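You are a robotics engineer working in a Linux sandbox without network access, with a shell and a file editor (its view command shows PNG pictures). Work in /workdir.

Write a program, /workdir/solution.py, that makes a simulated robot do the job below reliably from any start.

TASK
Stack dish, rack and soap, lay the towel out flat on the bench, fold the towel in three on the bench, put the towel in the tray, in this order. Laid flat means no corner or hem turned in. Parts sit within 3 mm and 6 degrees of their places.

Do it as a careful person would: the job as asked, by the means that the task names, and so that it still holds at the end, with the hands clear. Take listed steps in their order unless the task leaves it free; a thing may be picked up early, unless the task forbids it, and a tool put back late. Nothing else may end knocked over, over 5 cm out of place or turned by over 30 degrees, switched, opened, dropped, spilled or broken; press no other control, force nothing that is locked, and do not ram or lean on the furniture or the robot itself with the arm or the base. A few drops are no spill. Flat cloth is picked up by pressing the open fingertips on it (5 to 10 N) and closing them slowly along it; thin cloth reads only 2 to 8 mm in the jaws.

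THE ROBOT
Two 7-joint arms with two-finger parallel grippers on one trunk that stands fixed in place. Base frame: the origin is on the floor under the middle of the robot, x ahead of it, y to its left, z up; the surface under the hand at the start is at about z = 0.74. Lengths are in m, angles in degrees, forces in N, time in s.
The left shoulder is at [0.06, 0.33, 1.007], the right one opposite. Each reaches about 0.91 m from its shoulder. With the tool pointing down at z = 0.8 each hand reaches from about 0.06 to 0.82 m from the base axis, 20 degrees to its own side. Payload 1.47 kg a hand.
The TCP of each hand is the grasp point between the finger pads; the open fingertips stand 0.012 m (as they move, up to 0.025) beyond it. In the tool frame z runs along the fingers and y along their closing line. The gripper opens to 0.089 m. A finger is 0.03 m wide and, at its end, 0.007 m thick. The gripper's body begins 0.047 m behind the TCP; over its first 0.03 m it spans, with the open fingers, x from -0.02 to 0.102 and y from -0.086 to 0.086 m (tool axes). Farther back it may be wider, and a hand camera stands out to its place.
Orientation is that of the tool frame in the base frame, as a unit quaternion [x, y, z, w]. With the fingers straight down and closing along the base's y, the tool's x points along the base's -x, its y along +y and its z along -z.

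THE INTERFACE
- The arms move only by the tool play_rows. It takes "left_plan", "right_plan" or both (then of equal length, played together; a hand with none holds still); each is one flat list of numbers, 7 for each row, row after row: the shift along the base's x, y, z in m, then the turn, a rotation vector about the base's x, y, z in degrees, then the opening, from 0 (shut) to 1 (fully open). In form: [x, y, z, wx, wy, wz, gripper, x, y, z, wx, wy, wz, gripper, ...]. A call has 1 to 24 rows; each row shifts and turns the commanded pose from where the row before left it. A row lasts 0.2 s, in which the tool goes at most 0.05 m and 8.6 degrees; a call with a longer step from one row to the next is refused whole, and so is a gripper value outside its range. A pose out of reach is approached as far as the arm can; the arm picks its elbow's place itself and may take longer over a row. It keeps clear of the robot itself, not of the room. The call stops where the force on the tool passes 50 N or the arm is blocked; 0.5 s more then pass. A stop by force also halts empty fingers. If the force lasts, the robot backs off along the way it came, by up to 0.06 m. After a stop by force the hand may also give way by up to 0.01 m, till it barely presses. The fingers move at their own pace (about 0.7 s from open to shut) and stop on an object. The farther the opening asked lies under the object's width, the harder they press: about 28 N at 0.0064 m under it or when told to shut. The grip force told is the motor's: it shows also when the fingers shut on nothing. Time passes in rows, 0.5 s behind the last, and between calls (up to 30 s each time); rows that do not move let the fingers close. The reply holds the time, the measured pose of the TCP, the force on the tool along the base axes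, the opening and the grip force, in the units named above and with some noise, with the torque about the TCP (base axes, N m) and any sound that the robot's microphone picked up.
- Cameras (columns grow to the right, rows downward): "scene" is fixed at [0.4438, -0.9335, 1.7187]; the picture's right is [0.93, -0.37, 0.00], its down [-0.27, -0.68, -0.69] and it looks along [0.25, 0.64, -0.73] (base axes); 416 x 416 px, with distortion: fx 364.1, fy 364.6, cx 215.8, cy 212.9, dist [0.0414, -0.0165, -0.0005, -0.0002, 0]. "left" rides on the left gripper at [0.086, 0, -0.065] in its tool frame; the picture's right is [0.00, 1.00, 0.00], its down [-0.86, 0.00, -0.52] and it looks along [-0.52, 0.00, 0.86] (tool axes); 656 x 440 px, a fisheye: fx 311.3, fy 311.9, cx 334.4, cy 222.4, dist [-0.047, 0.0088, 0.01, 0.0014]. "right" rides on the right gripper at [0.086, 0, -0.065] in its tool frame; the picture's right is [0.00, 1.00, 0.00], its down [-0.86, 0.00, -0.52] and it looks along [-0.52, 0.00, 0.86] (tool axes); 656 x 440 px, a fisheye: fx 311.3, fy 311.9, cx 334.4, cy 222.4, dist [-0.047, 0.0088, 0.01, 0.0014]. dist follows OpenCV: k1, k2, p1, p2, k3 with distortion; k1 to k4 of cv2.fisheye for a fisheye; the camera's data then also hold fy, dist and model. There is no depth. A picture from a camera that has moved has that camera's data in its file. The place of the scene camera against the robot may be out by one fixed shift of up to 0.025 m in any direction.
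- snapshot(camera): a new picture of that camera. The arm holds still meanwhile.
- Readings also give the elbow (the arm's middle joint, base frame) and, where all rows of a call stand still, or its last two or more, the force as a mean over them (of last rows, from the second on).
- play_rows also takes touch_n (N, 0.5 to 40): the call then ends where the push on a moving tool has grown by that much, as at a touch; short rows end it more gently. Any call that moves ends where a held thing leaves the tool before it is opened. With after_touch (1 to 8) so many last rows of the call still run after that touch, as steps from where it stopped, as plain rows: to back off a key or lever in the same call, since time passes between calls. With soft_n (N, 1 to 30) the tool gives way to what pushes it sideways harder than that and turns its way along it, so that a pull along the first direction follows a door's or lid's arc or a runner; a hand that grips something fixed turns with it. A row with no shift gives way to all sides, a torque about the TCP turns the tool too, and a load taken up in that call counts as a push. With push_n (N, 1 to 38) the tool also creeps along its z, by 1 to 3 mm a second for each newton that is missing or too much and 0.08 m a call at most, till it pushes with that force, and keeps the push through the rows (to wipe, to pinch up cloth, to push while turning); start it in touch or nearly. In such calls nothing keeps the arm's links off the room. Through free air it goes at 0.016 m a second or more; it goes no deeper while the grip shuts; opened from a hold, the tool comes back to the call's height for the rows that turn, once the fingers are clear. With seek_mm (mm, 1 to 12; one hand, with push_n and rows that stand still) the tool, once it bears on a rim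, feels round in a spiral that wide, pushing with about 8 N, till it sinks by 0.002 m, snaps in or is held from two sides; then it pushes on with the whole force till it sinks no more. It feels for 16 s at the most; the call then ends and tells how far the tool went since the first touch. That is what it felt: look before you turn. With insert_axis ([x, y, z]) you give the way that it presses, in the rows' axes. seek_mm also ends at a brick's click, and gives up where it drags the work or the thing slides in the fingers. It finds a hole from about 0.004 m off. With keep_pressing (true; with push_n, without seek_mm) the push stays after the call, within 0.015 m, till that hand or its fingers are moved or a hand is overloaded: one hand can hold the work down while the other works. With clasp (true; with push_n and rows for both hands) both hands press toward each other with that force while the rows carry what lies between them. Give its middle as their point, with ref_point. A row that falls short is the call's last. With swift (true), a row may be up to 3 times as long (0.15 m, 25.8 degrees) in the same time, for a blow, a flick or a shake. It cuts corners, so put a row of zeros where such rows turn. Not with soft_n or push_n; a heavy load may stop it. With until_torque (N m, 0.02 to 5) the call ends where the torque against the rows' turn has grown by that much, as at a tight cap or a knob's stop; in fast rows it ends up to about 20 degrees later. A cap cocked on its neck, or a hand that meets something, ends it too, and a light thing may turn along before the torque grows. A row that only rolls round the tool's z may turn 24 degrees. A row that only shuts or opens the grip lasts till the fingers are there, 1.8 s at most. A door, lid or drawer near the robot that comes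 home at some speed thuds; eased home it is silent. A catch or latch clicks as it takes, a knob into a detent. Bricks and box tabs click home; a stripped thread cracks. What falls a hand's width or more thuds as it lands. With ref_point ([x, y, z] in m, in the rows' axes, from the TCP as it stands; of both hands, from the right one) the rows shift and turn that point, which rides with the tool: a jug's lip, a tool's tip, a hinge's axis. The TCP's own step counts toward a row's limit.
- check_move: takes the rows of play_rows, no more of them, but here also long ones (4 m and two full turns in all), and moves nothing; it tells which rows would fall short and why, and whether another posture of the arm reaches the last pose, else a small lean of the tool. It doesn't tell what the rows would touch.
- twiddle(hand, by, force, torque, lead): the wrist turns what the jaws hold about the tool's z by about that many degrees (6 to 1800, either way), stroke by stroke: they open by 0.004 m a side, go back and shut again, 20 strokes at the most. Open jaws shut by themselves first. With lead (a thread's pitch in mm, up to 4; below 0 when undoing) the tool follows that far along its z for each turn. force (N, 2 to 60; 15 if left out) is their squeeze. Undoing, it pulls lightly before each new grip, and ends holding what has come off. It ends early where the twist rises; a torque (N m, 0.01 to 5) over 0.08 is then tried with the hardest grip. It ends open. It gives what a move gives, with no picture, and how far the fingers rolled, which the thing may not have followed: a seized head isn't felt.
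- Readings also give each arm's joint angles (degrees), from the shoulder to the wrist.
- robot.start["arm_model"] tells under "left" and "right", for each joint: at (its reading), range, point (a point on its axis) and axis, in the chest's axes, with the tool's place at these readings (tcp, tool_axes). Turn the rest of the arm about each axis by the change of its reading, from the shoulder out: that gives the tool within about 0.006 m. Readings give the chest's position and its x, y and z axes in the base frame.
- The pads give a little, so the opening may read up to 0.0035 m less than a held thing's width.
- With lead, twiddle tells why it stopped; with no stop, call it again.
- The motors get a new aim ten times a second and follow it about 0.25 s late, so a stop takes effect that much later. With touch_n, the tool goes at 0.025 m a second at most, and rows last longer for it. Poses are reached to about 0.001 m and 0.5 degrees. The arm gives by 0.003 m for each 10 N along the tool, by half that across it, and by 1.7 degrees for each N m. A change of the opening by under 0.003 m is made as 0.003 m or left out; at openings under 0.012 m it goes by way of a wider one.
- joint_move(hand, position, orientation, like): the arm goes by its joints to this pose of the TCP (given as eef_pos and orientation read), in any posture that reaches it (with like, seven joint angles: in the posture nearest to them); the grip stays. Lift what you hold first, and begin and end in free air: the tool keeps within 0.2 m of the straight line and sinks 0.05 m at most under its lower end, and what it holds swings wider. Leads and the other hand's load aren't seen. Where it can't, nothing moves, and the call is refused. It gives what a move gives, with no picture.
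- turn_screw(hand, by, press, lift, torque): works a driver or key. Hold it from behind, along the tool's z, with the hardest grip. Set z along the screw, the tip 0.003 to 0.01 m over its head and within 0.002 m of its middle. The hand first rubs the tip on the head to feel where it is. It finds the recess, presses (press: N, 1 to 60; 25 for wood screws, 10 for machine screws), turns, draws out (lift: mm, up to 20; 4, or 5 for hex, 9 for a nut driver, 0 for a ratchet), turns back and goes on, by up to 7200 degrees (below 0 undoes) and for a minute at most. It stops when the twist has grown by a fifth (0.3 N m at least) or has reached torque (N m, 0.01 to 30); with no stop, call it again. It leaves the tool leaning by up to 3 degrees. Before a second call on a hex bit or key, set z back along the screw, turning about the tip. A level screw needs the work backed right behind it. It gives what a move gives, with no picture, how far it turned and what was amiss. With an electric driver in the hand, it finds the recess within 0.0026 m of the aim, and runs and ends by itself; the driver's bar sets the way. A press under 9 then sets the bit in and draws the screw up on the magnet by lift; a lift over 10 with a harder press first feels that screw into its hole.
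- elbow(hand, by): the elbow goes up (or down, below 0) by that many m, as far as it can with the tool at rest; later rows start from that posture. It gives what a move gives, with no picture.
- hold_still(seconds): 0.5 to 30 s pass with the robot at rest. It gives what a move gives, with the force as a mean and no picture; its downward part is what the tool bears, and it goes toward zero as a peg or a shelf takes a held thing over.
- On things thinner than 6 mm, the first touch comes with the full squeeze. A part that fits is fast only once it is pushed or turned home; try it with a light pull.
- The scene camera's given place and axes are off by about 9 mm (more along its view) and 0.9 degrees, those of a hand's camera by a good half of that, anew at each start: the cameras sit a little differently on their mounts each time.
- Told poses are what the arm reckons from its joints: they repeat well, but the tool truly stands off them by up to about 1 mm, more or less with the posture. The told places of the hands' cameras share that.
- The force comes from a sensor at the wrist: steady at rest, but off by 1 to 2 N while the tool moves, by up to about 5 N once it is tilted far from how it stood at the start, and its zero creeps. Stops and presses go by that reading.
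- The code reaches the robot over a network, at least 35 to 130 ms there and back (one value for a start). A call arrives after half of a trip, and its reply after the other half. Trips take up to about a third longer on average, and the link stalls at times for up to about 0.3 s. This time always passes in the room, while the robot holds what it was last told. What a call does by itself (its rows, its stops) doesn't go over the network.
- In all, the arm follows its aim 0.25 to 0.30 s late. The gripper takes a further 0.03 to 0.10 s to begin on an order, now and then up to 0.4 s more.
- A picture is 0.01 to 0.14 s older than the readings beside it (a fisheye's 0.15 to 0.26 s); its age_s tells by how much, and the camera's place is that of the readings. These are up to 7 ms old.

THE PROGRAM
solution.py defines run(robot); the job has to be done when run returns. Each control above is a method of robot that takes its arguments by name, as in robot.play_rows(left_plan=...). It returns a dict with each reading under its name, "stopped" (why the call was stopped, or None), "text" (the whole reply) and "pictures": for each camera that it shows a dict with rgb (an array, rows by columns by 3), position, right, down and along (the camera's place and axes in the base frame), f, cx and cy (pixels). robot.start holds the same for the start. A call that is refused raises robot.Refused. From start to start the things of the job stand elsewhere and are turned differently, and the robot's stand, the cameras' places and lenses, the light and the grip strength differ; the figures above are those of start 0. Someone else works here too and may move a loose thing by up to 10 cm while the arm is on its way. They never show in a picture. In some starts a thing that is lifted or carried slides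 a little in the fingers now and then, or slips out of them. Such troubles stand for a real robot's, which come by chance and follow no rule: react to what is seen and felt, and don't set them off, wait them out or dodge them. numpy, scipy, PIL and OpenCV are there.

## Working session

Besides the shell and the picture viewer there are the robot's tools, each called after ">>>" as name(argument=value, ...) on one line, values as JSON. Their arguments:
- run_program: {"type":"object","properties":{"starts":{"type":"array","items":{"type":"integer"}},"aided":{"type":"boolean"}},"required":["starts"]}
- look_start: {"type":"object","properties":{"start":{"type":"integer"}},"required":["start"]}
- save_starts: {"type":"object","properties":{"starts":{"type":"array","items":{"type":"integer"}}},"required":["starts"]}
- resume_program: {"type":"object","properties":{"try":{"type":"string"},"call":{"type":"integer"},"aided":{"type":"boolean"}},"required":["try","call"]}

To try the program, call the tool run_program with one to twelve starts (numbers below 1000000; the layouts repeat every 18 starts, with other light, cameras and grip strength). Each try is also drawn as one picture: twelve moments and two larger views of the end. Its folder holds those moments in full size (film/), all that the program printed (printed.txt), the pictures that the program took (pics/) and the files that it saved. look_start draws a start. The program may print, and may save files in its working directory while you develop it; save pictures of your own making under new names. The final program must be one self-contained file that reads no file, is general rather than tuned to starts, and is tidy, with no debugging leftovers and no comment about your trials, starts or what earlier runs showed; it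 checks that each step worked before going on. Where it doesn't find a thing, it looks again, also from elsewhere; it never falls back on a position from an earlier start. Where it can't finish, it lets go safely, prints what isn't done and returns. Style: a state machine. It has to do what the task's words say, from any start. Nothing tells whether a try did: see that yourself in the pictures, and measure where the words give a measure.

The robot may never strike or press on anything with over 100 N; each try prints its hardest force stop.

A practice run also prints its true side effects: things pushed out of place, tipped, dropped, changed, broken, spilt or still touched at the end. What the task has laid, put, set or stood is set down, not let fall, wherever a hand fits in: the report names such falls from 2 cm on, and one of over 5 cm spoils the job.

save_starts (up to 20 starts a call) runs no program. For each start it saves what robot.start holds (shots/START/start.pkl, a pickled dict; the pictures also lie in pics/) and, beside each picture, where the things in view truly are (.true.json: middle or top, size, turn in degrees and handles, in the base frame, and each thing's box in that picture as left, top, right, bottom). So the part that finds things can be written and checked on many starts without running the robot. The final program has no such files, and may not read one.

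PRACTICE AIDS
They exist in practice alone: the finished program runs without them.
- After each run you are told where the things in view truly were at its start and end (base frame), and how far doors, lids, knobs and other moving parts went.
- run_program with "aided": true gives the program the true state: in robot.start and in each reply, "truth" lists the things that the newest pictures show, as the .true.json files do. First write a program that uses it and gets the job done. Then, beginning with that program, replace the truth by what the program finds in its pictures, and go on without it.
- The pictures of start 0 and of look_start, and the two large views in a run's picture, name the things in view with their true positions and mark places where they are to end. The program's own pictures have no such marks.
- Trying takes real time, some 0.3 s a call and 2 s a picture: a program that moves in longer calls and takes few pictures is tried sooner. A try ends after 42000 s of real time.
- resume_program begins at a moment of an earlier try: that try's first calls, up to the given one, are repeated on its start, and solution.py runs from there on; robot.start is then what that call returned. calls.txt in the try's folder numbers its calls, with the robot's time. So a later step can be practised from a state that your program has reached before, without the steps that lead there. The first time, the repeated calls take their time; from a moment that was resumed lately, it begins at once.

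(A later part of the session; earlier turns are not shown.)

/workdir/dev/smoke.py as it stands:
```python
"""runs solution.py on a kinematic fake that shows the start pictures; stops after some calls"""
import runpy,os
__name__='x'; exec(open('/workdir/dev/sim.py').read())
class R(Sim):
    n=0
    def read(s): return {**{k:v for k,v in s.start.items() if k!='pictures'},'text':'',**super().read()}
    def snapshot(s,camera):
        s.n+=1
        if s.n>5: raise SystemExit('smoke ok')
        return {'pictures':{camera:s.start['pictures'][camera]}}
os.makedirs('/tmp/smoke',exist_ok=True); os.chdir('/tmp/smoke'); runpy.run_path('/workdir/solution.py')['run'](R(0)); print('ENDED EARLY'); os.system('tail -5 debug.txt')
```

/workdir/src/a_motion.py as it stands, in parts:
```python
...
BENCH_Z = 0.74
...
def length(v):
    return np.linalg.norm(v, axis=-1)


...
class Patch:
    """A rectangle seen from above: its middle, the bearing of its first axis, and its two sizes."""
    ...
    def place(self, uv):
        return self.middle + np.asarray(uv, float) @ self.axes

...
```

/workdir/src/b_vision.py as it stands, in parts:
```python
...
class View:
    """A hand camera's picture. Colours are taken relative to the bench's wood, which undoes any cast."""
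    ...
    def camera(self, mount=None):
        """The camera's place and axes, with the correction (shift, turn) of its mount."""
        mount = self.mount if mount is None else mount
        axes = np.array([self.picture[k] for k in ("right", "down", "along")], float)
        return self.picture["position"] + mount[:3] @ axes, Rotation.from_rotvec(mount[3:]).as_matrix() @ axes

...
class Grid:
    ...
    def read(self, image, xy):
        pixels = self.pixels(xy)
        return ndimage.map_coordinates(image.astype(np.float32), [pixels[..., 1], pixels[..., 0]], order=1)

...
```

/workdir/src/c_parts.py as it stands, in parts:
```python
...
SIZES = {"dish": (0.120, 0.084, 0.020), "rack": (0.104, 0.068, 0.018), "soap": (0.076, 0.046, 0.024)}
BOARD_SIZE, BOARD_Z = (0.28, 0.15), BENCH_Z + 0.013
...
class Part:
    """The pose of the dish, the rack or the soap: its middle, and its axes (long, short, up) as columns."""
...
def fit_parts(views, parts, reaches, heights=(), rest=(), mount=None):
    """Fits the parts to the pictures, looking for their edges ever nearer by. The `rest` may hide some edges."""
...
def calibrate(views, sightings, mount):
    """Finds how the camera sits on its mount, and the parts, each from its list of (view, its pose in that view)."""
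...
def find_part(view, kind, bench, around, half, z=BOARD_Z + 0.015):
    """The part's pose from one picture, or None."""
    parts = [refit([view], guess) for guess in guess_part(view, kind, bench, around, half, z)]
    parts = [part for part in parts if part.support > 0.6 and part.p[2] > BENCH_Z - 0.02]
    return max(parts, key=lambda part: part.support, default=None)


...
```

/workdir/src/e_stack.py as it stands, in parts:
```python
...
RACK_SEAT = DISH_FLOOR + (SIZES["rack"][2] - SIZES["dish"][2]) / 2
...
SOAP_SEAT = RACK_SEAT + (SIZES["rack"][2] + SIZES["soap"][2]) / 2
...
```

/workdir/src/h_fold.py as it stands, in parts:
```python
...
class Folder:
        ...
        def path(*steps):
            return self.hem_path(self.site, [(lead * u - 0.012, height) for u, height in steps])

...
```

```bash
cd /workdir && sed -n 460,528p solution.py; sed -n 612,807p solution.py
```

```text
TRAY_SIZE, TRAY_WALL = (0.365, 0.215), 0.008


class View:
    """A hand camera's picture. Colours are taken relative to the bench's wood, which undoes any cast."""

    def __init__(self, rig, hand, picture, mount):
        self.hand, self.picture, self.mount = hand, picture, mount
        self.rgb = np.asarray(picture["rgb"], np.float32)
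        self.seen = self.unhidden(rig)
        logs = np.log(cv2.GaussianBlur(self.rgb, (0, 0), 1.0) + 4.0)
        colour = np.dstack([logs[..., 0] - logs[..., 1], logs[..., 2] - logs[..., 1], logs[..., 1]])
        warm = self.seen & (colour[..., 2] > 3.7) & (colour[..., 0] > 0.03) & (colour[..., 1] < -0.17)
        if warm.sum() < 2000:
            raise Trouble("the bench is not in the picture")
        self.colour = colour - np.median(colour[warm], axis=0)

    def camera(self, mount=None):
        """The camera's place and axes, with the correction (shift, turn) of its mount."""
        mount = self.mount if mount is None else mount
        axes = np.array([self.picture[k] for k in ("right", "down", "along")], float)
        return self.picture["position"] + mount[:3] @ axes, Rotation.from_rotvec(mount[3:]).as_matrix() @ axes

    def project(self, points, mount=None):
        place, axes = self.camera(mount)
        p, pic = (points - place) @ axes.T, self.picture
        off = np.maximum(np.hypot(p[..., 0], p[..., 1]), 1e-9)
        angle = np.minimum(np.arctan2(off, p[..., 2]), 1.5)
        scale = angle * np.polyval(np.r_[pic["dist"][::-1], 1.0], angle ** 2) / off
        return np.stack([pic["cx"] + pic["f"] * scale * p[..., 0], pic["cy"] + pic["fy"] * scale * p[..., 1]], -1)

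    def unhidden(self, rig):
        """The pixels inside the lens's circle that neither the own gripper nor the other arm covers."""
        seen = np.zeros(self.rgb.shape[:2], np.uint8)
        cv2.circle(seen, (int(self.picture["cx"]), int(self.picture["cy"])), int(1.0 * self.picture["f"]), 1, -1)
        tool, half = rig.pose(self.hand), rig.opening(self.hand) / 2
        tip = tip_reach(2 * half) + 0.001
        boxes = [((-0.017, 0.017), (half - 0.002, half + 0.011), (tip - 0.035, tip)),
                 ((-0.018, 0.018), (half - 0.002, half + 0.024), (tip - 0.065, tip - 0.035)),
                 ((-0.022, 0.022), (half * 0.6, half + 0.04), (-0.1, tip - 0.055)),
                 ((-0.04, 0.04), (0.0, 0.06), (-0.1, -0.052))]
        for box, side in itertools.product(boxes, (1, -1)):
            corners = np.array(list(itertools.product(*box))) * [1, side, 1]
            pairs = np.array([(a + b) / 2 for a, b in itertools.combinations_with_replacement(corners, 2)])
            pixels = self.project(tool.p + pairs @ tool.axes.T)
            cv2.fillConvexPoly(seen, cv2.convexHull(pixels.astype(np.int32)), 0)
        other = OTHER[self.hand]
        shell = unit([p for p in itertools.product((-1, 0, 1), repeat=3) if any(p)])
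        place, axes = self.camera()
        for ball, radius in zip(rig.arm[other].balls(rig.joints(other)), Arm.RADII + 0.012):
            if (ball - place) @ axes[2] > radius:
                cv2.fillConvexPoly(seen, cv2.convexHull(self.project(ball + radius * shell).astype(np.int32)), 0)
        return cv2.erode(seen, np.ones((7, 7), np.uint8), borderValue=0) > 0

    def sample(self, image, pixels):
        """The picture's values at pixels that are given in rows and columns."""
        return cv2.remap(image.astype(np.float32), pixels.astype(np.float32), None, cv2.INTER_LINEAR)

    def classes(self, points):
        """What is seen at these points of the room."""
        pixels = self.project(points)
        colour = self.sample(self.colour, pixels)
        nearest = np.argmin([length(colour[..., :2] - tint) for tint in TINTS.values()], axis=0)
        found = np.array(list(TINTS))[nearest]
        found[(found == GREY) & (colour[..., 2] > 0.14)] = WHITE
        found[(found == GREY) & (colour[..., 2] < -0.5)] = DARK
        found[self.sample(self.seen, pixels) < 0.99] = UNSEEN
        return found


# ---------------------------------------------------------------- dish, rack, soap, board

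SIZES = {"dish": (0.120, 0.084, 0.020), "rack": (0.104, 0.068, 0.018), "soap": (0.076, 0.046, 0.024)}
BOARD_SIZE, BOARD_Z = (0.28, 0.15), BENCH_Z + 0.013
DISH_WALL, DISH_FLOOR = 0.0068, 0.0055
SLAT_WIDTH, SLAT_PITCH, SLAT_HEIGHT, RAIL_FROM = 0.010, 0.016, 0.006, 0.042
SLATS = np.array([-1.5, -0.5, 0.5, 1.5]) * SLAT_PITCH
SOAP_ROUNDING = 0.0074
MOUNT_SPREAD = np.repeat([0.004, 0.008], 3)
CHANNELS = {"dish": (0.0, 0.3, 0.7), "rack": (1.0, 0.0, -1.0), "soap": (-1.2, 1.8, -0.3)}


def edge_marks(look):
    """Points on a part's upper edges, each with the level direction in which the picture gets darker.

    A held rack is seen from one end, where the lower edge of its rail shows better than its slats' ends.
    """
    x, y, z = np.array(SIZES[look.split()[-1]]) / 2
    marks = []

    def rectangle(x, y, z, outward, spare, count):
        for side in (1, -1):
            marks.extend((s, side * y, z, 0, side * outward, 0) for s in np.linspace(spare - x, x - spare, count))
            marks.extend((side * x, s, z, side * outward, 0, 0) for s in np.linspace(spare - y, y - spare, count))

    if look == "dish":
        rectangle(x, y, z, 1, 0.005, 12)
        rectangle(x - DISH_WALL, y - DISH_WALL, z, -1, 0.005, 10)
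    elif look == "soap":
        rectangle(x, y, z, 1, 0.008, 12)
    else:
        for slat, side in itertools.product(SLATS, (1, -1)):
            marks.extend((s, slat + side * SLAT_WIDTH / 2, z, 0, side, 0) for s in np.linspace(-0.038, 0.038, 7))
        for gap, side in itertools.product((-SLAT_PITCH, 0.0, SLAT_PITCH), (1, -1) if look == "rack" else (1, 1)):
            marks.extend((side * RAIL_FROM, gap + s, z - SLAT_HEIGHT, -side, 0, 0) for s in (-0.001, 0.001))
        if look == "rack":
            for slat, side in itertools.product(SLATS, (1, -1)):
                marks.extend((side * x, slat + s, z, side, 0, 0) for s in (-0.002, 0.0, 0.002))
        else:
            marks.extend((x - 0.0004, s, -z, 1, 0, 0) for s in np.linspace(-0.03, 0.03, 14))
    return np.array(marks, float).reshape(-1, 2, 3).transpose(1, 0, 2)


class Part:
    """The pose of the dish, the rack or the soap: its middle, and its axes (long, short, up) as columns."""

    MARKS = {look: edge_marks(look) for look in (*SIZES, "held rack")}

    def __init__(self, kind, p, axes, held=False):
        self.kind, self.p, self.axes, self.held = kind, np.array(p, float), np.array(axes, float), held
        self.look = "held rack" if held and kind == "rack" else kind
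        self.size = np.array(SIZES[kind])
        self.yaw = bearing(self.axes[:, 0])
        self.tilt = np.degrees(np.arccos(min(1.0, self.axes[2, 2])))
        self.patch = Patch(self.p, self.yaw, self.size[:2])
        self.support = 0.0

    def place(self, local):
        return self.p + np.asarray(local) @ self.axes.T

    def nudged(self, change):
        return Part(self.kind, self.p + change[:3], Rotation.from_rotvec(change[3:]).as_matrix() @ self.axes, self.held)

    def raised(self, dz):
        return self.nudged(np.r_[0.0, 0.0, dz, 0.0, 0.0, 0.0])

    def reversed(self):
        return self.nudged(np.r_[0.0, 0.0, 0.0, np.pi * self.axes[:, 2]])

    def facing(self, yaw):
        """The same pose, told with the long axis near this yaw."""
        return self if abs(wrap(self.yaw - yaw)) <= 90 else self.reversed()

    def edges(self, eye):
        """The edge points as seen from the eye, with their darker sides and the edges' directions."""
        local, outward = self.MARKS[self.look]
        if self.look == "held rack" and (eye - self.p) @ self.axes[:, 0] < 0:
            return self.reversed().edges(eye)
        points, outward = self.place(local), outward @ self.axes.T
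        along = np.cross(self.axes[:, 2], outward)
        if self.kind == "soap":
            points = points - SOAP_ROUNDING * (outward + self.axes[:, 2])
            side_shows = ((eye - points) * outward).sum(-1, keepdims=True) > SOAP_ROUNDING
            points = points - side_shows * (self.size[2] - 2 * SOAP_ROUNDING) * self.axes[:, 2]
            outward = unit(np.cross(points - eye, along))
            points = points + SOAP_ROUNDING * outward
        return points, outward, along

    def covers(self, eye, points):
        """Whether this part lies in the way from the eye to the points."""
        start, ends = (eye - self.p) @ self.axes, (points - self.p) @ self.axes
        hidden = np.zeros(len(points), bool)
        for height in self.size[2] * np.array([0.5, 0.0]):
            share = (start[2] - height) / (start[2] - ends[:, 2])
            crossing = start[:2] + share[:, None] * (ends[:, :2] - start[:2])
            hidden |= (share < 0.995) & (np.abs(crossing) < self.size[:2] / 2 + 0.001).all(-1)
        return hidden


def match_edges(view, part, others, reach):
    """For the part's edge points in sight: where the picture has the edge, and the direction across it."""
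    eye = view.camera()[0]
    points, outward, along = part.edges(eye)
    pixels = view.project(points)
    tangent = unit(view.project(points + 0.001 * along) - pixels)
    normal = tangent[:, ::-1] * [1, -1]
    normal *= np.sign(((view.project(points + 0.001 * outward) - pixels) * normal).sum(-1))[:, None]
    offsets = np.arange(-reach - 1.5, reach + 1.6, 0.5)
    lines = pixels[:, None] + offsets[:, None] * normal[:, None]
    channel = view.rgb @ CHANNELS[part.kind]
    profile = np.mean([view.sample(channel, lines + s * tangent[:, None]) for s in (-1.0, 0.0, 1.0)], axis=0)
    slope = -ndimage.gaussian_filter1d(profile, 1.5, axis=1, order=1, mode="nearest") * 2
    peaks = (slope[:, 1:-1] >= slope[:, :-2]) & (slope[:, 1:-1] > slope[:, 2:])
    best = 1 + np.argmax(peaks * slope[:, 1:-1] * np.exp(-0.5 * (offsets[1:-1] / reach) ** 2), axis=1)
    before, top, after = (slope[np.arange(len(best)), best + k] for k in (-1, 0, 1))
    shift = offsets[best] + 0.25 * (before - after) / np.minimum(before - 2 * top + after, -1e-6)
    in_sight = view.sample(view.seen, lines).min(1) > 0.99
    for other in others:
        if other.size[0] < part.size[0] and other.p[2] > part.p[2] + 0.002:
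            in_sight &= ~other.covers(eye, points)
    found = in_sight & (top > 3.0) & (np.abs(shift) <= reach + 1)
    return in_sight, found, pixels + shift[:, None] * normal, normal


def adjust(parts, matches, scale, heights, mount=None):
    """Moves the parts, and the camera's mount if it is given, so that their edges come to lie on the matched ones.

    Each part has a list of (view, its match). The kinds in `heights` lie level with their middles that high.
    """
    def misses(change):
        trial = None if mount is None else mount + change[-6:]
        terms = [change[-6:] if mount is None else 0.5 * trial / MOUNT_SPREAD]
        for k, part in enumerate(parts):
            own = change[6 * k:6 * k + 6]
            moved = part.nudged(own)
            terms.append(own / np.repeat([0.01, 0.15], 3))
            if part.kind in heights:
                terms.append(np.tile(np.r_[moved.axes[:2, 2] / 0.05, (moved.p[2] - heights[part.kind]) / 0.01], 100))
            for view, (_, found, pixels, normal) in matches[k]:
                seen_at = view.project(moved.edges(view.camera(trial)[0])[0], trial)
                terms.append(((seen_at - pixels) * normal).sum(-1)[found])
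        return np.concatenate(terms)

    change = optimize.least_squares(misses, np.zeros(6 * len(parts) + 6),
                                    loss="cauchy", f_scale=scale, x_scale=0.001, max_nfev=8).x
    if mount is not None:
        mount += change[-6:]
    return [part.nudged(change[6 * k:6 * k + 6]) for k, part in enumerate(parts)]


def fit_parts(views, parts, reaches, heights=(), rest=(), mount=None):
    """Fits the parts to the pictures, looking for their edges ever nearer by. The `rest` may hide some edges."""
    for reach in reaches:
        matches = [[(v, match_edges(v, part, [*parts, *rest], reach)) for v in views] for part in parts]
        parts = adjust(parts, matches, 0.25 * reach, heights, mount)
    for part in parts:
        hits = sight = 0
        for view in views:
            in_sight, found, pixels, _ = match_edges(view, part, [*parts, *rest], 2)
            hits += (found & (length(view.project(part.edges(view.camera()[0])[0]) - pixels) < 1.0)).sum()
            sight += in_sight.sum()
        part.support = hits / max(sight, 0.25 * len(views) * len(Part.MARKS[part.look][0]))
    return parts


def calibrate(views, sightings, mount):
    """Finds how the camera sits on its mount, and the parts, each from its list of (view, its pose in that view)."""
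    parts = [max((part for _, part in seen), key=lambda part: part.support) for seen in sightings]
    matches = [[(view, match_edges(view, part.facing(best.yaw), (), 2)) for view, part in seen
                if part.support > best.support - 0.12]
               for best, seen in zip(parts, sightings)]
    parts = fit_parts(views, adjust(parts, matches, 10.0, (), mount), (5, 3), mount=mount)
    parts = [refit(views, part) for part in parts]
    heights = {}
    for part in parts:
        resting = min((z + part.size[2] / 2 for z in (BENCH_Z, BOARD_Z)), key=lambda z: abs(z - part.p[2]))
        if part.tilt < 5 and abs(resting - part.p[2]) < 0.0045:
            heights[part.kind] = resting
    return fit_parts(views, parts, (3, 2, 2), heights, mount=mount)


def refit(views, guess):
    """Fits one part; where its edges do not all match, also from guesses that are tilted or lean steeply."""
    best = fit_parts(views, [guess], (9, 6, 4, 3, 2))[0]
    hinges = [heading(guess.yaw + angle) for angle in (0, 180, 90, 270, 45, 135, 225, 315)]
    tilts = [(0.93, np.r_[0.0, 0.0, 0.0, 0.22 * hinge, 0.0]) for hinge in hinges]
    tilts += [(0.75, np.r_[0.005 * across(hinge), 0.0, 0.55 * hinge, 0.0]) for hinge in hinges[:4]]
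    if guess.kind == "soap":
        tilts += [(0.85, np.r_[0.0, 0.0, 0.008, np.pi / 2 * hinge, 0.0]) for hinge in hinges[:2]]
    for enough, tilt in tilts:
        if best.support <= enough:
            best = max(best, fit_parts(views, [guess.nudged(tilt)], (7, 4, 3, 2))[0], key=lambda part: part.support)
    return best
```

```bash
cd /workdir && sed -n 860,1037p solution.py; sed -n 1086,1186p solution.py; sed -n 1272,1322p solution.py
```

```text
# ---------------------------------------------------------------- looking

class Eyes:
    """Takes pictures with the hand cameras, from poses that the arms have room for."""

    def __init__(self, rig):
        self.rig = rig
        self.mount = {h: np.zeros(6) for h in HANDS}

    def look(self, hand):
        picture = self.rig.robot.snapshot(camera=hand)["pictures"][hand]
        return View(self.rig, hand, picture, self.mount[hand])

    def rise(self, hand, z):
        """Takes a hand up to this height, if it is lower."""
        way = z - self.rig.pose(hand).p[2]
        if way > 0.01:
            self.rig.follow({hand: self.rig.above(hand, way)})

    def look_over(self, hand, target, height, turn, lean):
        """A picture from above the target; the wrist is turned by about `turn` from the arm's own bearing."""
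        rig, arm, plans = self.rig, self.rig.arm[hand], []
        out = arm.azimuth(target)
        for more, less, ahead in itertools.product((0, 25, -25, 50, -50, 90, -90), (0, 12), (0.0, -0.06, 0.06, -0.14)):
            yaw = out + turn + more
            pose = Pose((0, 0, 0), yaw, heading(yaw) * (lean - less))
            place = at(np.asarray(target)[:2] + ahead * heading(out), BENCH_Z + height) - pose.axes @ CAMERA_IN_TOOL
            plans.append((abs(more) / 40 + less / 15 + abs(ahead) / 0.04, [pose.moved_to(place)]))
        plans.sort(key=lambda plan: plan[0])
        pose = rig.pick(hand, [plan[1:] for plan in plans], rig.joints(OTHER[hand]))[0][0]
        self.rise(hand, min(pose.p[2], BENCH_Z + 0.13))
        rig.go(hand, pose, grip=1.0, settle=2)
        return self.look(hand)

    def park(self, hand):
        """Puts a hand in front of its own shoulder, out of the other's way."""
        rig = self.rig
        spots = [rig.arm[hand].shoulder[:2] + reach * heading(rig.bench.angle + SIDE[hand] * swing)
                 for swing, reach in itertools.product((0, -10, -20), (0.34, 0.40))]
        plans = [([Pose(at(spot, BENCH_Z + 0.31), rig.bench.angle)],) for spot in spots]
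        pose = rig.pick(hand, plans)[0][0]
        if length(rig.pose(hand).p - pose.p) > 0.02:
            self.rise(hand, BENCH_Z + 0.15)
            rig.go(hand, pose)


# ---------------------------------------------------------------- stacking

GRIP_DEPTH = {"dish": 0.011, "rack": 0.008, "soap": 0.015}
SLIDE_OPENING = 0.036
SURVEY_VIEWS = ((-0.07, 0.29, 125, 15), (0.0, 0.38, 85, 22), (0.10, 0.29, 20, 28), (0.02, 0.28, -55, 5))
RACK_SEAT = DISH_FLOOR + (SIZES["rack"][2] - SIZES["dish"][2]) / 2
SIGHT_NOISE = {"rack": (0.0026, 0.003, 2.5, 6.0), "soap": (0.001, 0.003, 1.5, 5.0)}
SEATED = {"rack": (0.003, 0.004, 4.0, 5.5), "soap": (0.0018, 0.005, 3.5, 6.0)}
SOAP_SEAT = RACK_SEAT + (SIZES["rack"][2] + SIZES["soap"][2]) / 2


def grasps(part):
    """Ways to take a part, as (cost, TCP, tool axes, opening before, width held)."""
    long, short, up = part.axes.T
    top = part.p + part.size[2] / 2 * up
    holds = []
    if part.kind == "dish":
        for side, shift in itertools.product((1, -1), (0.0, 0.02, -0.02)):
            wall = top + side * (part.size[1] - DISH_WALL) / 2 * short + shift * long
            holds += [(20 * abs(shift) + cost, wall, long, DISH_WALL, room, 0.0)
                      for room, cost in ((0.01, 0), (0.005, 0.5))]
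    else:
        width = part.size[1] if part.kind == "soap" else 2 * SLATS[-1] + SLAT_WIDTH
        pitches = (0.0, 18.0, -18.0) if part.kind == "soap" else (0.0,)
        for shift, (room, cost), pitch in itertools.product((0.0, 0.012, -0.012), ((0.008, 0), (0.004, 0.5)), pitches):
            holds.append((60 * abs(shift) + cost + abs(pitch) / 20, top + shift * long, long, width, room, pitch))
        if part.kind == "soap":
            holds.append((2.0, top, short, part.size[0], 0.006, 0.0))
    for (cost, point, edge, width, room, pitch), sign, shallow in itertools.product(holds, (1, -1), (0.0, 0.003)):
        closing = np.cross(-up, sign * edge)
        axes = Rotation.from_rotvec(pitch * closing, degrees=True).as_matrix() @ np.c_[sign * edge, closing, -up]
        tcp = point - (GRIP_DEPTH[part.kind] - shallow) * up - tip_reach(width) * axes[:, 2]
        yield cost + 1000 * shallow, tcp, axes, min(width + 2 * room, FULL_OPENING), width


def finger_room(tcp, axes, opening, obstacles):
    """The gap between the open fingers and those obstacles, given as (patch, top), that reach up to them."""
    gap = 0.05
    for side in (1, -1):
        tip = tcp + axes @ [0.0, side * (opening / 2 + 0.005), 0.022]
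        finger = Patch(tip, bearing(axes[:, 0]), (0.032, 0.012))
        gap = min([gap] + [finger.gap_to(patch) for patch, top in obstacles if top > tip[2] - 0.003])
    return gap


def finger_rooms(part, obstacles):
    return (finger_room(tcp, axes, opening, obstacles) for _, tcp, axes, opening, _ in grasps(part))


def obstacle(part):
    return part.patch, part.p[2] + np.abs(part.axes[2]) @ part.size / 2


def carried(tool, part, goal):
    """The tool's pose that brings a held part to the goal."""
    turn = goal.axes @ part.axes.T
    return Pose.from_axes(goal.p + turn @ (tool.p - part.p), turn @ tool.axes, tool.yaw + wrap(goal.yaw - part.yaw))


def riding(part, before, after):
    """Where a held part is after the tool has moved."""
    turn = after.axes @ before.axes.T
    return Part(part.kind, after.p + turn @ (part.p - before.p), turn @ part.axes, held=True)


def offset(part, goal):
    """How far a part is from its goal: level distance, height, turn and tilt."""
    tilt = np.degrees(length(part.axes[:, 2] - goal.axes[:, 2]))
    apart = part.p - goal.p
    return np.array([length(apart[:2]), abs(apart[2]), abs(wrap(part.yaw - goal.yaw, 180)), tilt])


class Stacker:
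    """Finds, takes and sets down the dish, the rack and the soap with one hand."""

    def __init__(self, rig, eyes, hand, board):
        self.rig, self.eyes, self.hand, self.board = rig, eyes, hand, board
        self.parts = {}
        self.held = self.width = None
        self.rack_offset = np.zeros(3)

    def survey(self, twist=0.0):
        """Looks at the parts from all round, which also tells how the camera sits on its mount."""
        rig, middle, views, mount = self.rig, self.board.middle, [], np.zeros(6)
        out = heading(rig.arm[self.hand].azimuth(middle))
        for ahead, height, turn, lean in SURVEY_VIEWS:
            turn = SIDE[self.hand] * (turn - twist)
            views.append(self.eyes.look_over(self.hand, middle + ahead * out, height, turn, lean))
            views[-1].mount = mount
        found = [[(view, find_part(view, kind, rig.bench, middle, 0.28)) for view in views] for kind in SIZES]
        sightings = list(filter(None, ([(view, part) for view, part in seen if part] for seen in found)))
        if len(sightings) < 2:
            raise Trouble("the parts are not in sight")
        parts = calibrate(views, sightings, mount)
        if max(part.support for part in parts) < 0.88 or (np.abs(mount) > 5.5 * MOUNT_SPREAD).any():
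            raise Trouble("the pictures of the parts do not agree")
        self.eyes.mount[self.hand] = mount
        self.parts = {part.kind: part for part in parts if part.support > 0.6}
        self.board = find_board(views[1:3], rig.bench) or self.board

    def search(self, kind):
        """Finds a part anew, from one place after another."""
        last = self.parts[kind].p[:2] if kind in self.parts else self.board.middle
        bench = self.rig.bench
        for target, height, turn in ((last, 0.27, 70), (self.board.middle, 0.38, 85), (last, 0.33, 0),
                                     (bench.place([-0.2, 0.1 * SIDE[self.hand]]), 0.4, 85)):
            view = self.eyes.look_over(self.hand, target, height, SIDE[self.hand] * turn, 22)
            part = find_part(view, kind, bench, target, height * 0.7)
            if part:
                self.parts[kind] = part
                return part
        raise Trouble(f"the {kind} is not to be found")

    def recheck(self, view, kind):
        """The part's pose in a new picture, or None."""
        known = self.parts[kind]
        part = fit_parts([view], [known], (5, 3, 2), rest=self.parts.values())[0]
        if part.support < 0.75:
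            found = find_part(view, kind, self.rig.bench, known.p, 0.17, known.p[2] + 0.008)
            part = max(part, found or part, key=lambda p: p.support)
        if part.support < 0.6:
            return None
        self.parts[kind] = part.facing(known.yaw)
        return self.parts[kind]

    def relocate(self):
        """Finds all three parts again."""
        view = self.eyes.look_over(self.hand, self.board.middle, 0.33, SIDE[self.hand] * 85, 22)
        for kind in [kind for kind in SIZES if kind not in self.parts or not self.recheck(view, kind)]:
            self.search(kind)
        self.board = find_board([view], self.rig.bench) or self.board

    def plans(self, part, goal):
        """Paths that take the part to the goal, the easiest first, each with its grasp."""
        arm, found = self.rig.arm[self.hand], []
        goals = [goal.facing(part.yaw)] if part.kind == "dish" else [goal, goal.reversed()]
        for (cost, tcp, axes, opening, width), end in itertools.product(grasps(part), goals):
            room = finger_room(tcp, axes, opening, self.obstacles(part.kind))
            grasp = Pose.from_axes(tcp, axes, arm.azimuth(tcp))
            drop = carried(grasp, part, end)
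            if part.kind == "dish":
                room = min(room, finger_room(drop.p, drop.axes, opening, self.obstacles(part.kind)))
            if room > 0.002:
                cost += abs(drop.yaw - grasp.yaw) / 200 + 100 * max(0.006 - room, 0.0)
                cost += sum(abs(SIDE[self.hand] * (p.yaw - arm.azimuth(p.p)) - 20) for p in (grasp, drop)) / 300
                path = [grasp.backed(0.06), grasp, grasp.raised(0.04), drop.raised(0.04), drop, drop.raised(0.06)]
                found.append((cost, path, opening, width, end.yaw))
        return [plan[1:] for plan in sorted(found, key=lambda plan: plan[0])]

    def take(self, kind, goal):
        """Takes a part, once two looks agree on where it lies. Gives the yaw that it is to end with."""
        rig, hand = self.rig, self.hand
        for _ in range(5):
            part = self.parts[kind]
            path, opening, width, end_yaw = rig.pick(hand, self.plans(part, goal))
            self.eyes.rise(hand, path[0].p[2])
            rig.go(hand, path[0], path[1:], grip=1.0, settle=2)
            seen = self.recheck(self.eyes.look(hand), kind)
            if seen is None:
                self.search(kind)
            elif (offset(seen, part) < (0.004, 0.004, 4, 5)).all():
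                break
        else:
            raise Trouble(f"the {kind} does not lie still")
        grasp = carried(path[1], part, seen)
        rig.follow({hand: grasp.backed(0.028)}, step=0.015, grips={hand: opening / FULL_OPENING}, settle=1)
        again = self.recheck(self.eyes.look(hand), kind)
        if again is None or offset(again, seen)[0] > 0.003:
            raise Trouble(f"the {kind} has been moved")
        if rig.follow({hand: grasp}, step=0.004, touch_n=6):
            raise Trouble(f"the fingers met something at the {kind}")
        rig.set_grip({hand: max(width - 0.009, 0.0) / FULL_OPENING}, rows=3)
        if abs(rig.opening(hand) - width) > 0.004:
            raise Trouble(f"the {kind} is not in the fingers")
        tool, closing = rig.pose(hand), grasp.axes[:, 1]
        centred = riding(seen, grasp, tool.moved_to(grasp.p + closing * ((tool.p - grasp.p) @ closing)))
        self.held, self.width = (centred, tool), width
        return end_yaw

    def load(self):
        """The held part as it should be now."""
        return riding(*self.held, self.rig.pose(self.hand))

    def carry(self, goal, over=False):
        """Moves the held part to the goal; with `over`, just above everything that stands on the way."""
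        rig, tool, part = self.rig, self.rig.pose(self.hand), self.load()
        path = [carried(tool, part, goal)]
        if over:
            clear = max(top for _, top in self.obstacles(part.kind)) + 0.009
            path = [pose.raised(max(clear - 2 * p.p[2] + obstacle(p)[1], 0.004))
                    for pose, p in ((tool, part), (path[0], goal))] + path
        rig.follow({self.hand: path}, step=0.02, turn=6.0, gentle=over, settle=2)
        rig.home_in(self.hand, path[-1])
        if rig.opening(self.hand) < self.width - 0.005:
            raise Trouble(f"the {part.kind} has slipped out")

    def sight(self):
        """Looks at the held part over the dish; tells whether it lies in the fingers as it was thought to."""
        view, part, dish = self.eyes.look(self.hand), self.load(), self.parts["dish"]
        seen = fit_parts([view], [part], (14, 9, 6, 4, 2))[0]
        if seen.support < 0.5:
            raise Trouble(f"the {part.kind} does not show in the fingers")
        under = fit_parts([view], [dish], (8, 5, 3, 2), heights={"dish": dish.p[2]}, rest=[seen])[0]
        if under.support < 0.4 or offset(under, dish)[0] > 0.0035:
            raise Trouble("the dish has been moved")
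        slid = offset(seen, part) > SIGHT_NOISE[part.kind]
        if slid.any():
            axes = (seen if slid[2:].any() else part).axes
            self.held = Part(part.kind, seen.p, axes, held=True), self.rig.pose(self.hand)
        return not slid.any()

    def lower(self, goal):
        """Lowers the held part to the goal or till it bears; tells by how much it stays short."""
        rig = self.rig
        end = carried(rig.pose(self.hand), self.load(), goal)
        rig.follow({self.hand: end}, step=0.002, touch_n=3)
        return rig.pose(self.hand).p[2] - end.p[2]

    def let_go(self):
        rig, part = self.rig, self.load()
        rig.set_grip({self.hand: min((self.width + 0.013) / FULL_OPENING, 1.0)}, rows=4)
        self.parts[part.kind], self.held = Part(part.kind, part.p, part.axes), None
        rig.follow({self.hand: rig.pose(self.hand).raised(0.06)}, step=0.012, gentle=True)

    def put_back(self):
        """After trouble: sets what is still held down where it came from."""
        if self.held and self.rig.opening(self.hand) > self.width - 0.005:
            source = self.parts[self.held[0].kind].facing(self.held[0].yaw)
            self.carry(source.raised(0.012), over=True)
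            self.lower(source.raised(-0.004))
        if self.held:
            self.let_go()

    def can_take(self, kind):
        plans = self.plans(self.parts[kind], self.seat(kind))
        return any(self.rig.best_posture(self.hand, plan[0])[1] > SAFE_GAP for plan in plans)

    def near_seat(self, kind, within):
        return offset(self.parts[kind], self.seat(kind))[0] < within

    def inspect(self, top, leeway=1.0):
        """Looks at the stack from above; tells whether its top part sits as it should."""
        rig, hand = self.rig, self.hand
        upper = list(SIZES)[1:list(SIZES).index(top) + 1]
        for _ in range(2):
            dish = self.parts["dish"]
            turn = rig.easy_yaw(hand, dish.p, dish.yaw, 90.0, 60 * SIDE[hand]) - rig.arm[hand].azimuth(dish.p)
            view = self.eyes.look_over(hand, dish.p, 0.21, turn, 20)
            fitted = fit_parts([view], [dish] + [self.seat(kind) for kind in upper], (8, 5, 3, 2))
            if fitted[0].support > 0.7:
                break
            self.search("dish")
        else:
            raise Trouble("the dish does not show clearly")
        dish, part = fitted[0], fitted[-1]
        self.parts["dish"] = dish
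        if top == "dish":
            return dish.tilt < 4
        if top == "rack":
            self.rack_offset = np.clip((part.p - dish.p) @ dish.axes, -0.0013, 0.0013) * [1, 1, 0]
        seated = part.support > 0.55 and (offset(part, self.seat(top)) < leeway * np.array(SEATED[top])).all()
        self.parts.update({kind: self.seat(kind) for kind in upper if seated or kind != top})
        return seated

    def see_seated(self, kind):
        """Sees that the rack or the soap comes to sit in its place; False if it had to be moved for a grasp first."""
        if self.near_seat(kind, 0.008) and (self.inspect(kind) or self.inspect(kind)):
            return True
        if not self.can_take(kind):
            (self.lay_flat if self.parts[kind].tilt > 65 else self.slide)(kind)
            return False
        self.stack(kind)
        if not self.inspect(kind):
            raise Trouble(f"the {kind} does not sit in its place")
        return True


# ---------------------------------------------------------------- the towel in pictures

TOWEL_SIZE = np.array([0.40, 0.30])
CLOTH_Z = BENCH_Z + 0.005
LAYER = 0.006
# By the number of folds: the outline's size and its tolerance, the least share of its box that it fills,
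# its deepest dent, and the most that a corner may lack.
```

```bash
cd /workdir && ls runs/043_start66/pics/*.png | xargs -n1 basename | head -40 | tr '\n' ' '; cat runs/043_start66/pics/229_left.json; sed -n 1,75p runs/043_start66/calls.txt | cut -c1-110; cat dev/mk.sh; cat dev/mkres.py
```

```text
000_left.png 000_right.png 000_scene.png 001_left.png 002_right.png 008_left.png 010_left.png 013_left.png 016_left.png 019_left.png 021_left.png 034_left.png 036_left.png 038_left.png 044_left.png 050_left.png 052_left.png 055_left.png 064_left.png 071_left.png 076_left.png 080_right.png 082_right.png 093_left.png 097_left.png 099_left.png 113_right.png 118_right.png 120_right.png 130_left.png 131_right.png 137_left.png 140_left.png 159_left.png 162_left.png 178_left.png 181_left.png 194_left.png 197_left.png 209_left.png {"position": [0.554, 0.271, 0.9506], "right": [0.9863, -0.1651, 0.0042], "down": [-0.1628, -0.967, 0.1957], "along": [-0.0283, -0.1937, -0.9806], "f": 311.3, "cx": 334.4, "cy": 222.4, "fy": 311.9, "dist": [-0.047, 0.0088, 0.01, 0.0014], "model": "fisheye", "age_s": 0.162}1 0.1 s snapshot
2 0.2 s snapshot
3 6.6 s play_rows
4 13.5 s joint_move
5 14.7 s play_rows
6 14.8 s snapshot
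7 17.2 s play_rows
8 17.3 s snapshot
9 20.7 s play_rows
10 20.8 s snapshot
11 24.1 s joint_move
12 25.3 s play_rows
13 25.4 s snapshot
14 40.3 s play_rows
15 40.4 s snapshot
16 41.8 s play_rows
17 41.9 s snapshot
18 44.1 s play_rows
19 45.9 s play_rows
20 49.1 s play_rows
21 50.1 s play_rows
22 52.0 s play_rows
23 53.8 s play_rows
24 56.2 s play_rows
25 57.0 s play_rows
26 58.6 s play_rows
27 58.7 s snapshot
28 61.0 s play_rows
29 61.1 s snapshot
30 62.6 s play_rows
31 62.6 s snapshot
32 64.7 s play_rows
33 66.5 s play_rows
34 69.8 s play_rows
35 69.9 s snapshot
36 72.5 s play_rows
37 74.0 s play_rows
38 76.4 s play_rows
39 78.1 s play_rows
40 78.1 s snapshot
41 80.7 s play_rows
42 80.8 s snapshot
43 82.2 s play_rows
44 82.3 s snapshot
45 84.5 s play_rows
46 86.3 s play_rows
47 90.5 s play_rows
48 91.5 s play_rows
49 92.5 s play_rows
50 93.5 s play_rows
51 94.5 s play_rows
52 94.6 s snapshot
53 96.5 s play_rows
54 98.3 s play_rows
55 100.5 s play_rows
56 102.1 s play_rows
57 102.2 s snapshot
58 105.4 s play_rows
59 109.0 s play_rows
60 112.4 s play_rows
61 112.4 s snapshot
62 116.0 s play_rows
63 118.8 s play_rows
64 118.9 s snapshot
65 120.4 s play_rows
66 120.5 s snapshot
67 121.9 s play_rows
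68 123.5 s play_rows
69 132.9 s play_rows
70 134.1 s play_rows
71 135.7 s play_rows
72 138.9 s play_rows
73 142.1 s play_rows
74 142.2 s snapshot
75 146.8 s play_rows
#!/bin/bash
# usage: mk.sh experiment.py ... -> solution.py (dev build); no arguments: final build
cd /workdir; if [ $# = 0 ]; then cat src/[a-y]_*.py > solution.py; else cat src/[a-y]_*.py dev/x_common.py "$@" > solution.py; fi; python3 dev/smoke.py 2>&1 | tail -5 | cut -c1-200
"""mkres.py RUN: writes dev/r0.py, which rebuilds a Job in a resumed try of that run (aided)"""
exec(open('/workdir/dev/h.py').read())
PL=pickle.load(open('/workdir/dev/places.pkl','rb')); out={}
L=lambda p:(p.middle.tolist(),float(p.angle),np.array(p.size).tolist())
for d in sum([glob.glob(f'/workdir/runs/{r}_start*') for r in sys.argv[1:]],[]):
    n=int(d.split('start')[1]); log=pickle.load(open(d+'/log.pkl','rb')); tray,board,cl=PL[n%18]; t=next(tr(e,'dish') for e in log[::-1] if tr(e,'dish'))
    out[n]=dict(bench=L(true_bench(n)),tray=L(tray),board=L(true_patch(n,NAMES['board'])),clutter=[L(c) for c in cl],mount=log[-1]['mount'].tolist(),dish=(t['centre'],t['yaw']),keys=[e['now']['left_eef_pos'] for e in log])
    call=0; m=[]
    for l in open(d+'/debug.txt'):
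        if l[0]=='#' and 'LOOK' not in l: call=l.split()[1]
        if l.startswith('STATE carry'): m.append(call)
    print(n,'carry',m)
st=Fake(0).start
open('/workdir/dev/r0.py','w').write('false=False\nRES=%r\nST0=%s\n'%(out,json.dumps({k:st[k] for k in ('arm_model','chest position','chest axes')},default=lambda a:a.tolist()))+'''
def resumed(robot):
    for k,v in ST0.items(): robot.start.setdefault(k,v)
    SPY.append(Spy(robot)); J=Job(SPY[0]); MOUNT.append(J.eyes.mount); globals()['print']=lambda *a:say('PRINT',*a)
    R=min(RES.values(),key=lambda R:length(np.array(R['keys'])-robot.start['left_eef_pos']).min())
    J.rig.bench=Patch(*R['bench']); J.tray=Patch(*R['tray']); J.clutter=[Patch(*c) for c in R['clutter']]; J.eyes.mount['left']=np.array(R['mount'])
    J.stacker=Stacker(J.rig,J.eyes,'left',Patch(*R['board'])); J.stacker.parts['dish']=Part('dish',R['dish'][0],turn_z(R['dish'][1]))
    J.stacker.parts.update({k:J.stacker.seat(k) for k in ('rack','soap')}); J.undone.discard(STEPS[0]); J.plan_room(); return J
''')xargs: basename: terminated by signal 13
```

```bash
cd /workdir && cat > dev/meas.py <<'EOF'
import sys,glob,json,cv2,numpy as np,pickle
from multiprocessing import Pool
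sys.path.insert(0,'/workdir')
exec(''.join(open(f).read() for f in sorted(glob.glob('/workdir/src/[a-y]_*.py'))))
def unh(self,rig):
    seen=np.zeros(self.rgb.shape[:2],np.uint8)
    cv2.circle(seen,(int(self.picture["cx"]),int(self.picture["cy"])),int(self.picture["f"]),1,-1)
    seen[268:,60:228]=0; seen[268:,440:610]=0; seen[400:]=0
    return seen>0
View.unhidden=unh
def load(f,mount):
    p=json.load(open(f[:-4]+'.json')); p['rgb']=cv2.imread(f)[...,::-1]; p['position']=np.array(p['position']); p['dist']=np.array(p['dist'])
    return View(None,'left',p,mount)
def truth(n):
    T={}
    for f in glob.glob(f'/workdir/shots/{n%18}/pics/*.true.json'):
        j=json.load(open(f))
        for t in (j if isinstance(j,list) else j['things']): T[t['name']]=t
    return T
def setup(d):
    n=int(d.split('start')[1]); T=truth(n); b=T['bench']; bench=Patch(b['top'],b['yaw']+90,(0.8,1.2)); mid=np.array(T['small black work board']['centre'][:2])
    F=sorted(glob.glob(d+'/pics/*_left.png')); mount=np.zeros(6)
    views=[load(f,mount) for f in F[2:6]]
    found=[[(v,find_part(v,k,bench,mid,0.28)) for v in views] for k in SIZES]
    s=list(filter(None,([(v,p) for v,p in seen if p] for seen in found)))
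    calibrate(views,s,mount)
    return n,bench,F,mount
def one(d):
    n,bench,F,mount=setup(d)
    v=load(F[-1],mount)
    dish=find_part(v,'dish',bench,v.camera()[0][:2],0.15)
    P=fit_parts([v],[dish,Part('rack',dish.place([0,0,RACK_SEAT]),dish.axes),Part('soap',dish.place([0,0,SOAP_SEAT]),dish.axes)],(8,5,3,2))
    z=BOARD_Z+0.01 if P[0].p[2]>BOARD_Z+0.003 else BENCH_Z+0.01
    Q=fit_parts([v],P,(3,2,2),heights=dict(dish=z,rack=z+RACK_SEAT,soap=z+SOAP_SEAT))
    r=lambda a:str(np.round(1000*a,1))
    return n,mount,f"{n} free s-d {r(P[2].p-P[0].p-[0,0,SOAP_SEAT])} | level dish {r(Q[0].p[:2])} r-d {r((Q[1].p-Q[0].p)[:2])} s-d {r((Q[2].p-Q[0].p)[:2])} |s-d| {1000*length((Q[2].p-Q[0].p)[:2]):.1f} |s-r| {1000*length((Q[2].p-Q[1].p)[:2]):.1f} sup {[round(float(q.support),2) for q in Q]}"
if __name__=='__main__':
    D=sum([sorted(glob.glob(f'/workdir/runs/{r}_start*')) for r in sys.argv[1:]],[]); M={}
    with Pool(6) as p:
        for n,m,s in p.imap(one,D): print(s); M[n]=m
    pickle.dump(M,open('/workdir/dev/mounts42.pkl','wb'))
EOF
nproc; OMP_NUM_THREADS=1 timeout 550 python3 dev/meas.py 042 043
```

```text
2
54 free s-d [0.6 0.2 1.2] | level dish [609.6 299.3] r-d [0.1 0.3] s-d [0.6 0.2] |s-d| 0.7 |s-r| 0.6 sup [1.0, 1.0, 1.0]
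55 free s-d [ 0.4 -1.3  1.1] | level dish [472.1 369.8] r-d [ 0.6 -0.5] s-d [ 0.4 -1.3] |s-d| 1.4 |s-r| 0.8 sup [1.0, 1.0, 1.0]
56 free s-d [ 0.7 -1.   1. ] | level dish [467.4 423.5] r-d [0.6 0.1] s-d [ 0.7 -1.1] |s-d| 1.3 |s-r| 1.1 sup [1.0, 1.0, 1.0]
57 free s-d [-0.2 -0.1  0.9] | level dish [389.6 716.7] r-d [-0.9  0.5] s-d [-0.2 -0.1] |s-d| 0.3 |s-r| 0.8 sup [1.0, 1.0, 1.0]
58 free s-d [-0.1  0.2  1. ] | level dish [444.7 232. ] r-d [ 0.6 -0.5] s-d [-0.1  0.1] |s-d| 0.2 |s-r| 0.9 sup [1.0, 0.95, 1.0]
59 free s-d [ 0.7 -0.9  0.7] | level dish [503.2 288.4] r-d [-0.3  0.2] s-d [ 0.7 -0.9] |s-d| 1.2 |s-r| 1.5 sup [1.0, 1.0, 1.0]
60 free s-d [ 1.6 -1.2  0.5] | level dish [520.4 213.5] r-d [-0.1 -0.3] s-d [ 1.6 -1.2] |s-d| 2.0 |s-r| 1.8 sup [1.0, 1.0, 1.0]
61 free s-d [-1.2 -0.3  1.1] | level dish [539.1 286.3] r-d [-0.1  0.4] s-d [-1.3 -0.3] |s-d| 1.3 |s-r| 1.4 sup [1.0, 1.0, 1.0]
62 free s-d [ 0.5 -0.4  0.5] | level dish [495.2 270.2] r-d [ 0.7 -0.6] s-d [ 0.5 -0.4] |s-d| 0.6 |s-r| 0.3 sup [1.0, 1.0, 1.0]
63 free s-d [ 0.8 -0.6  1.1] | level dish [544.6 286.6] r-d [0.1 0.7] s-d [ 0.8 -0.7] |s-d| 1.1 |s-r| 1.6 sup [1.0, 1.0, 1.0]
64 free s-d [ 0.3 -0.8  1. ] | level dish [549.9 320.8] r-d [0.3 0.1] s-d [ 0.2 -0.9] |s-d| 0.9 |s-r| 1.0 sup [1.0, 1.0, 1.0]
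65 free s-d [1.3 0.5 1.1] | level dish [574.  303.2] r-d [ 0.6 -0.2] s-d [1.3 0.5] |s-d| 1.4 |s-r| 1.0 sup [1.0, 0.97, 1.0]
66 free s-d [-0.3 -1.2  1. ] | level dish [553.8 271.3] r-d [-0.   0.7] s-d [-0.3 -1.2] |s-d| 1.2 |s-r| 1.9 sup [1.0, 1.0, 1.0]
67 free s-d [0.2 0.3 1. ] | level dish [556.1 363.6] r-d [-0.3 -0. ] s-d [0.2 0.4] |s-d| 0.4 |s-r| 0.7 sup [1.0, 1.0, 1.0]
68 free s-d [1.6 0.2 0.9] | level dish [563.7 293.3] r-d [0.1 0.1] s-d [1.6 0.2] |s-d| 1.6 |s-r| 1.5 sup [1.0, 1.0, 1.0]
69 free s-d [1.  0.5 0.6] | level dish [612.1 192. ] r-d [0.7 0.6] s-d [1.  0.5] |s-d| 1.1 |s-r| 0.3 sup [1.0, 1.0, 1.0]
70 free s-d [-0.7 -0.   0.8] | level dish [548.3 350.2] r-d [-0.8 -0.4] s-d [-0.7 -0. ] |s-d| 0.7 |s-r| 0.4 sup [1.0, 1.0, 1.0]
71 free s-d [-0.1 -0.5  1.1] | level dish [534.5 385.7] r-d [-0.4  0.6] s-d [-0.1 -0.5] |s-d| 0.5 |s-r| 1.1 sup [1.0, 1.0, 1.0]
72 free s-d [0.9 0.2 0.8] | level dish [608.2 305.3] r-d [-0.6  0.3] s-d [0.9 0.3] |s-d| 1.0 |s-r| 1.5 sup [1.0, 1.0, 1.0]
73 free s-d [0.8 0.3 0.7] | level dish [473.2 369.6] r-d [0.7 0.8] s-d [0.9 0.4] |s-d| 0.9 |s-r| 0.4 sup [1.0, 1.0, 1.0]
74 free s-d [1.6 0.7 0.8] | level dish [456.1 425.4] r-d [0.6 0.7] s-d [1.6 0.7] |s-d| 1.7 |s-r| 1.0 sup [1.0, 1.0, 1.0]
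75 free s-d [-0.9  0.6  1. ] | level dish [398.3 721.6] r-d [0.2 0. ] s-d [-0.9  0.6] |s-d| 1.1 |s-r| 1.2 sup [1.0, 1.0, 1.0]
76 free s-d [-0.2 -1.1  1.1] | level dish [435.4 231.5] r-d [ 0.1 -0.1] s-d [-0.2 -1.1] |s-d| 1.1 |s-r| 1.0 sup [1.0, 1.0, 1.0]
77 free s-d [0.8 0.1 1.2] | level dish [501.6 292.1] r-d [0.5 0.1] s-d [0.8 0.2] |s-d| 0.8 |s-r| 0.2 sup [1.0, 1.0, 1.0]
```

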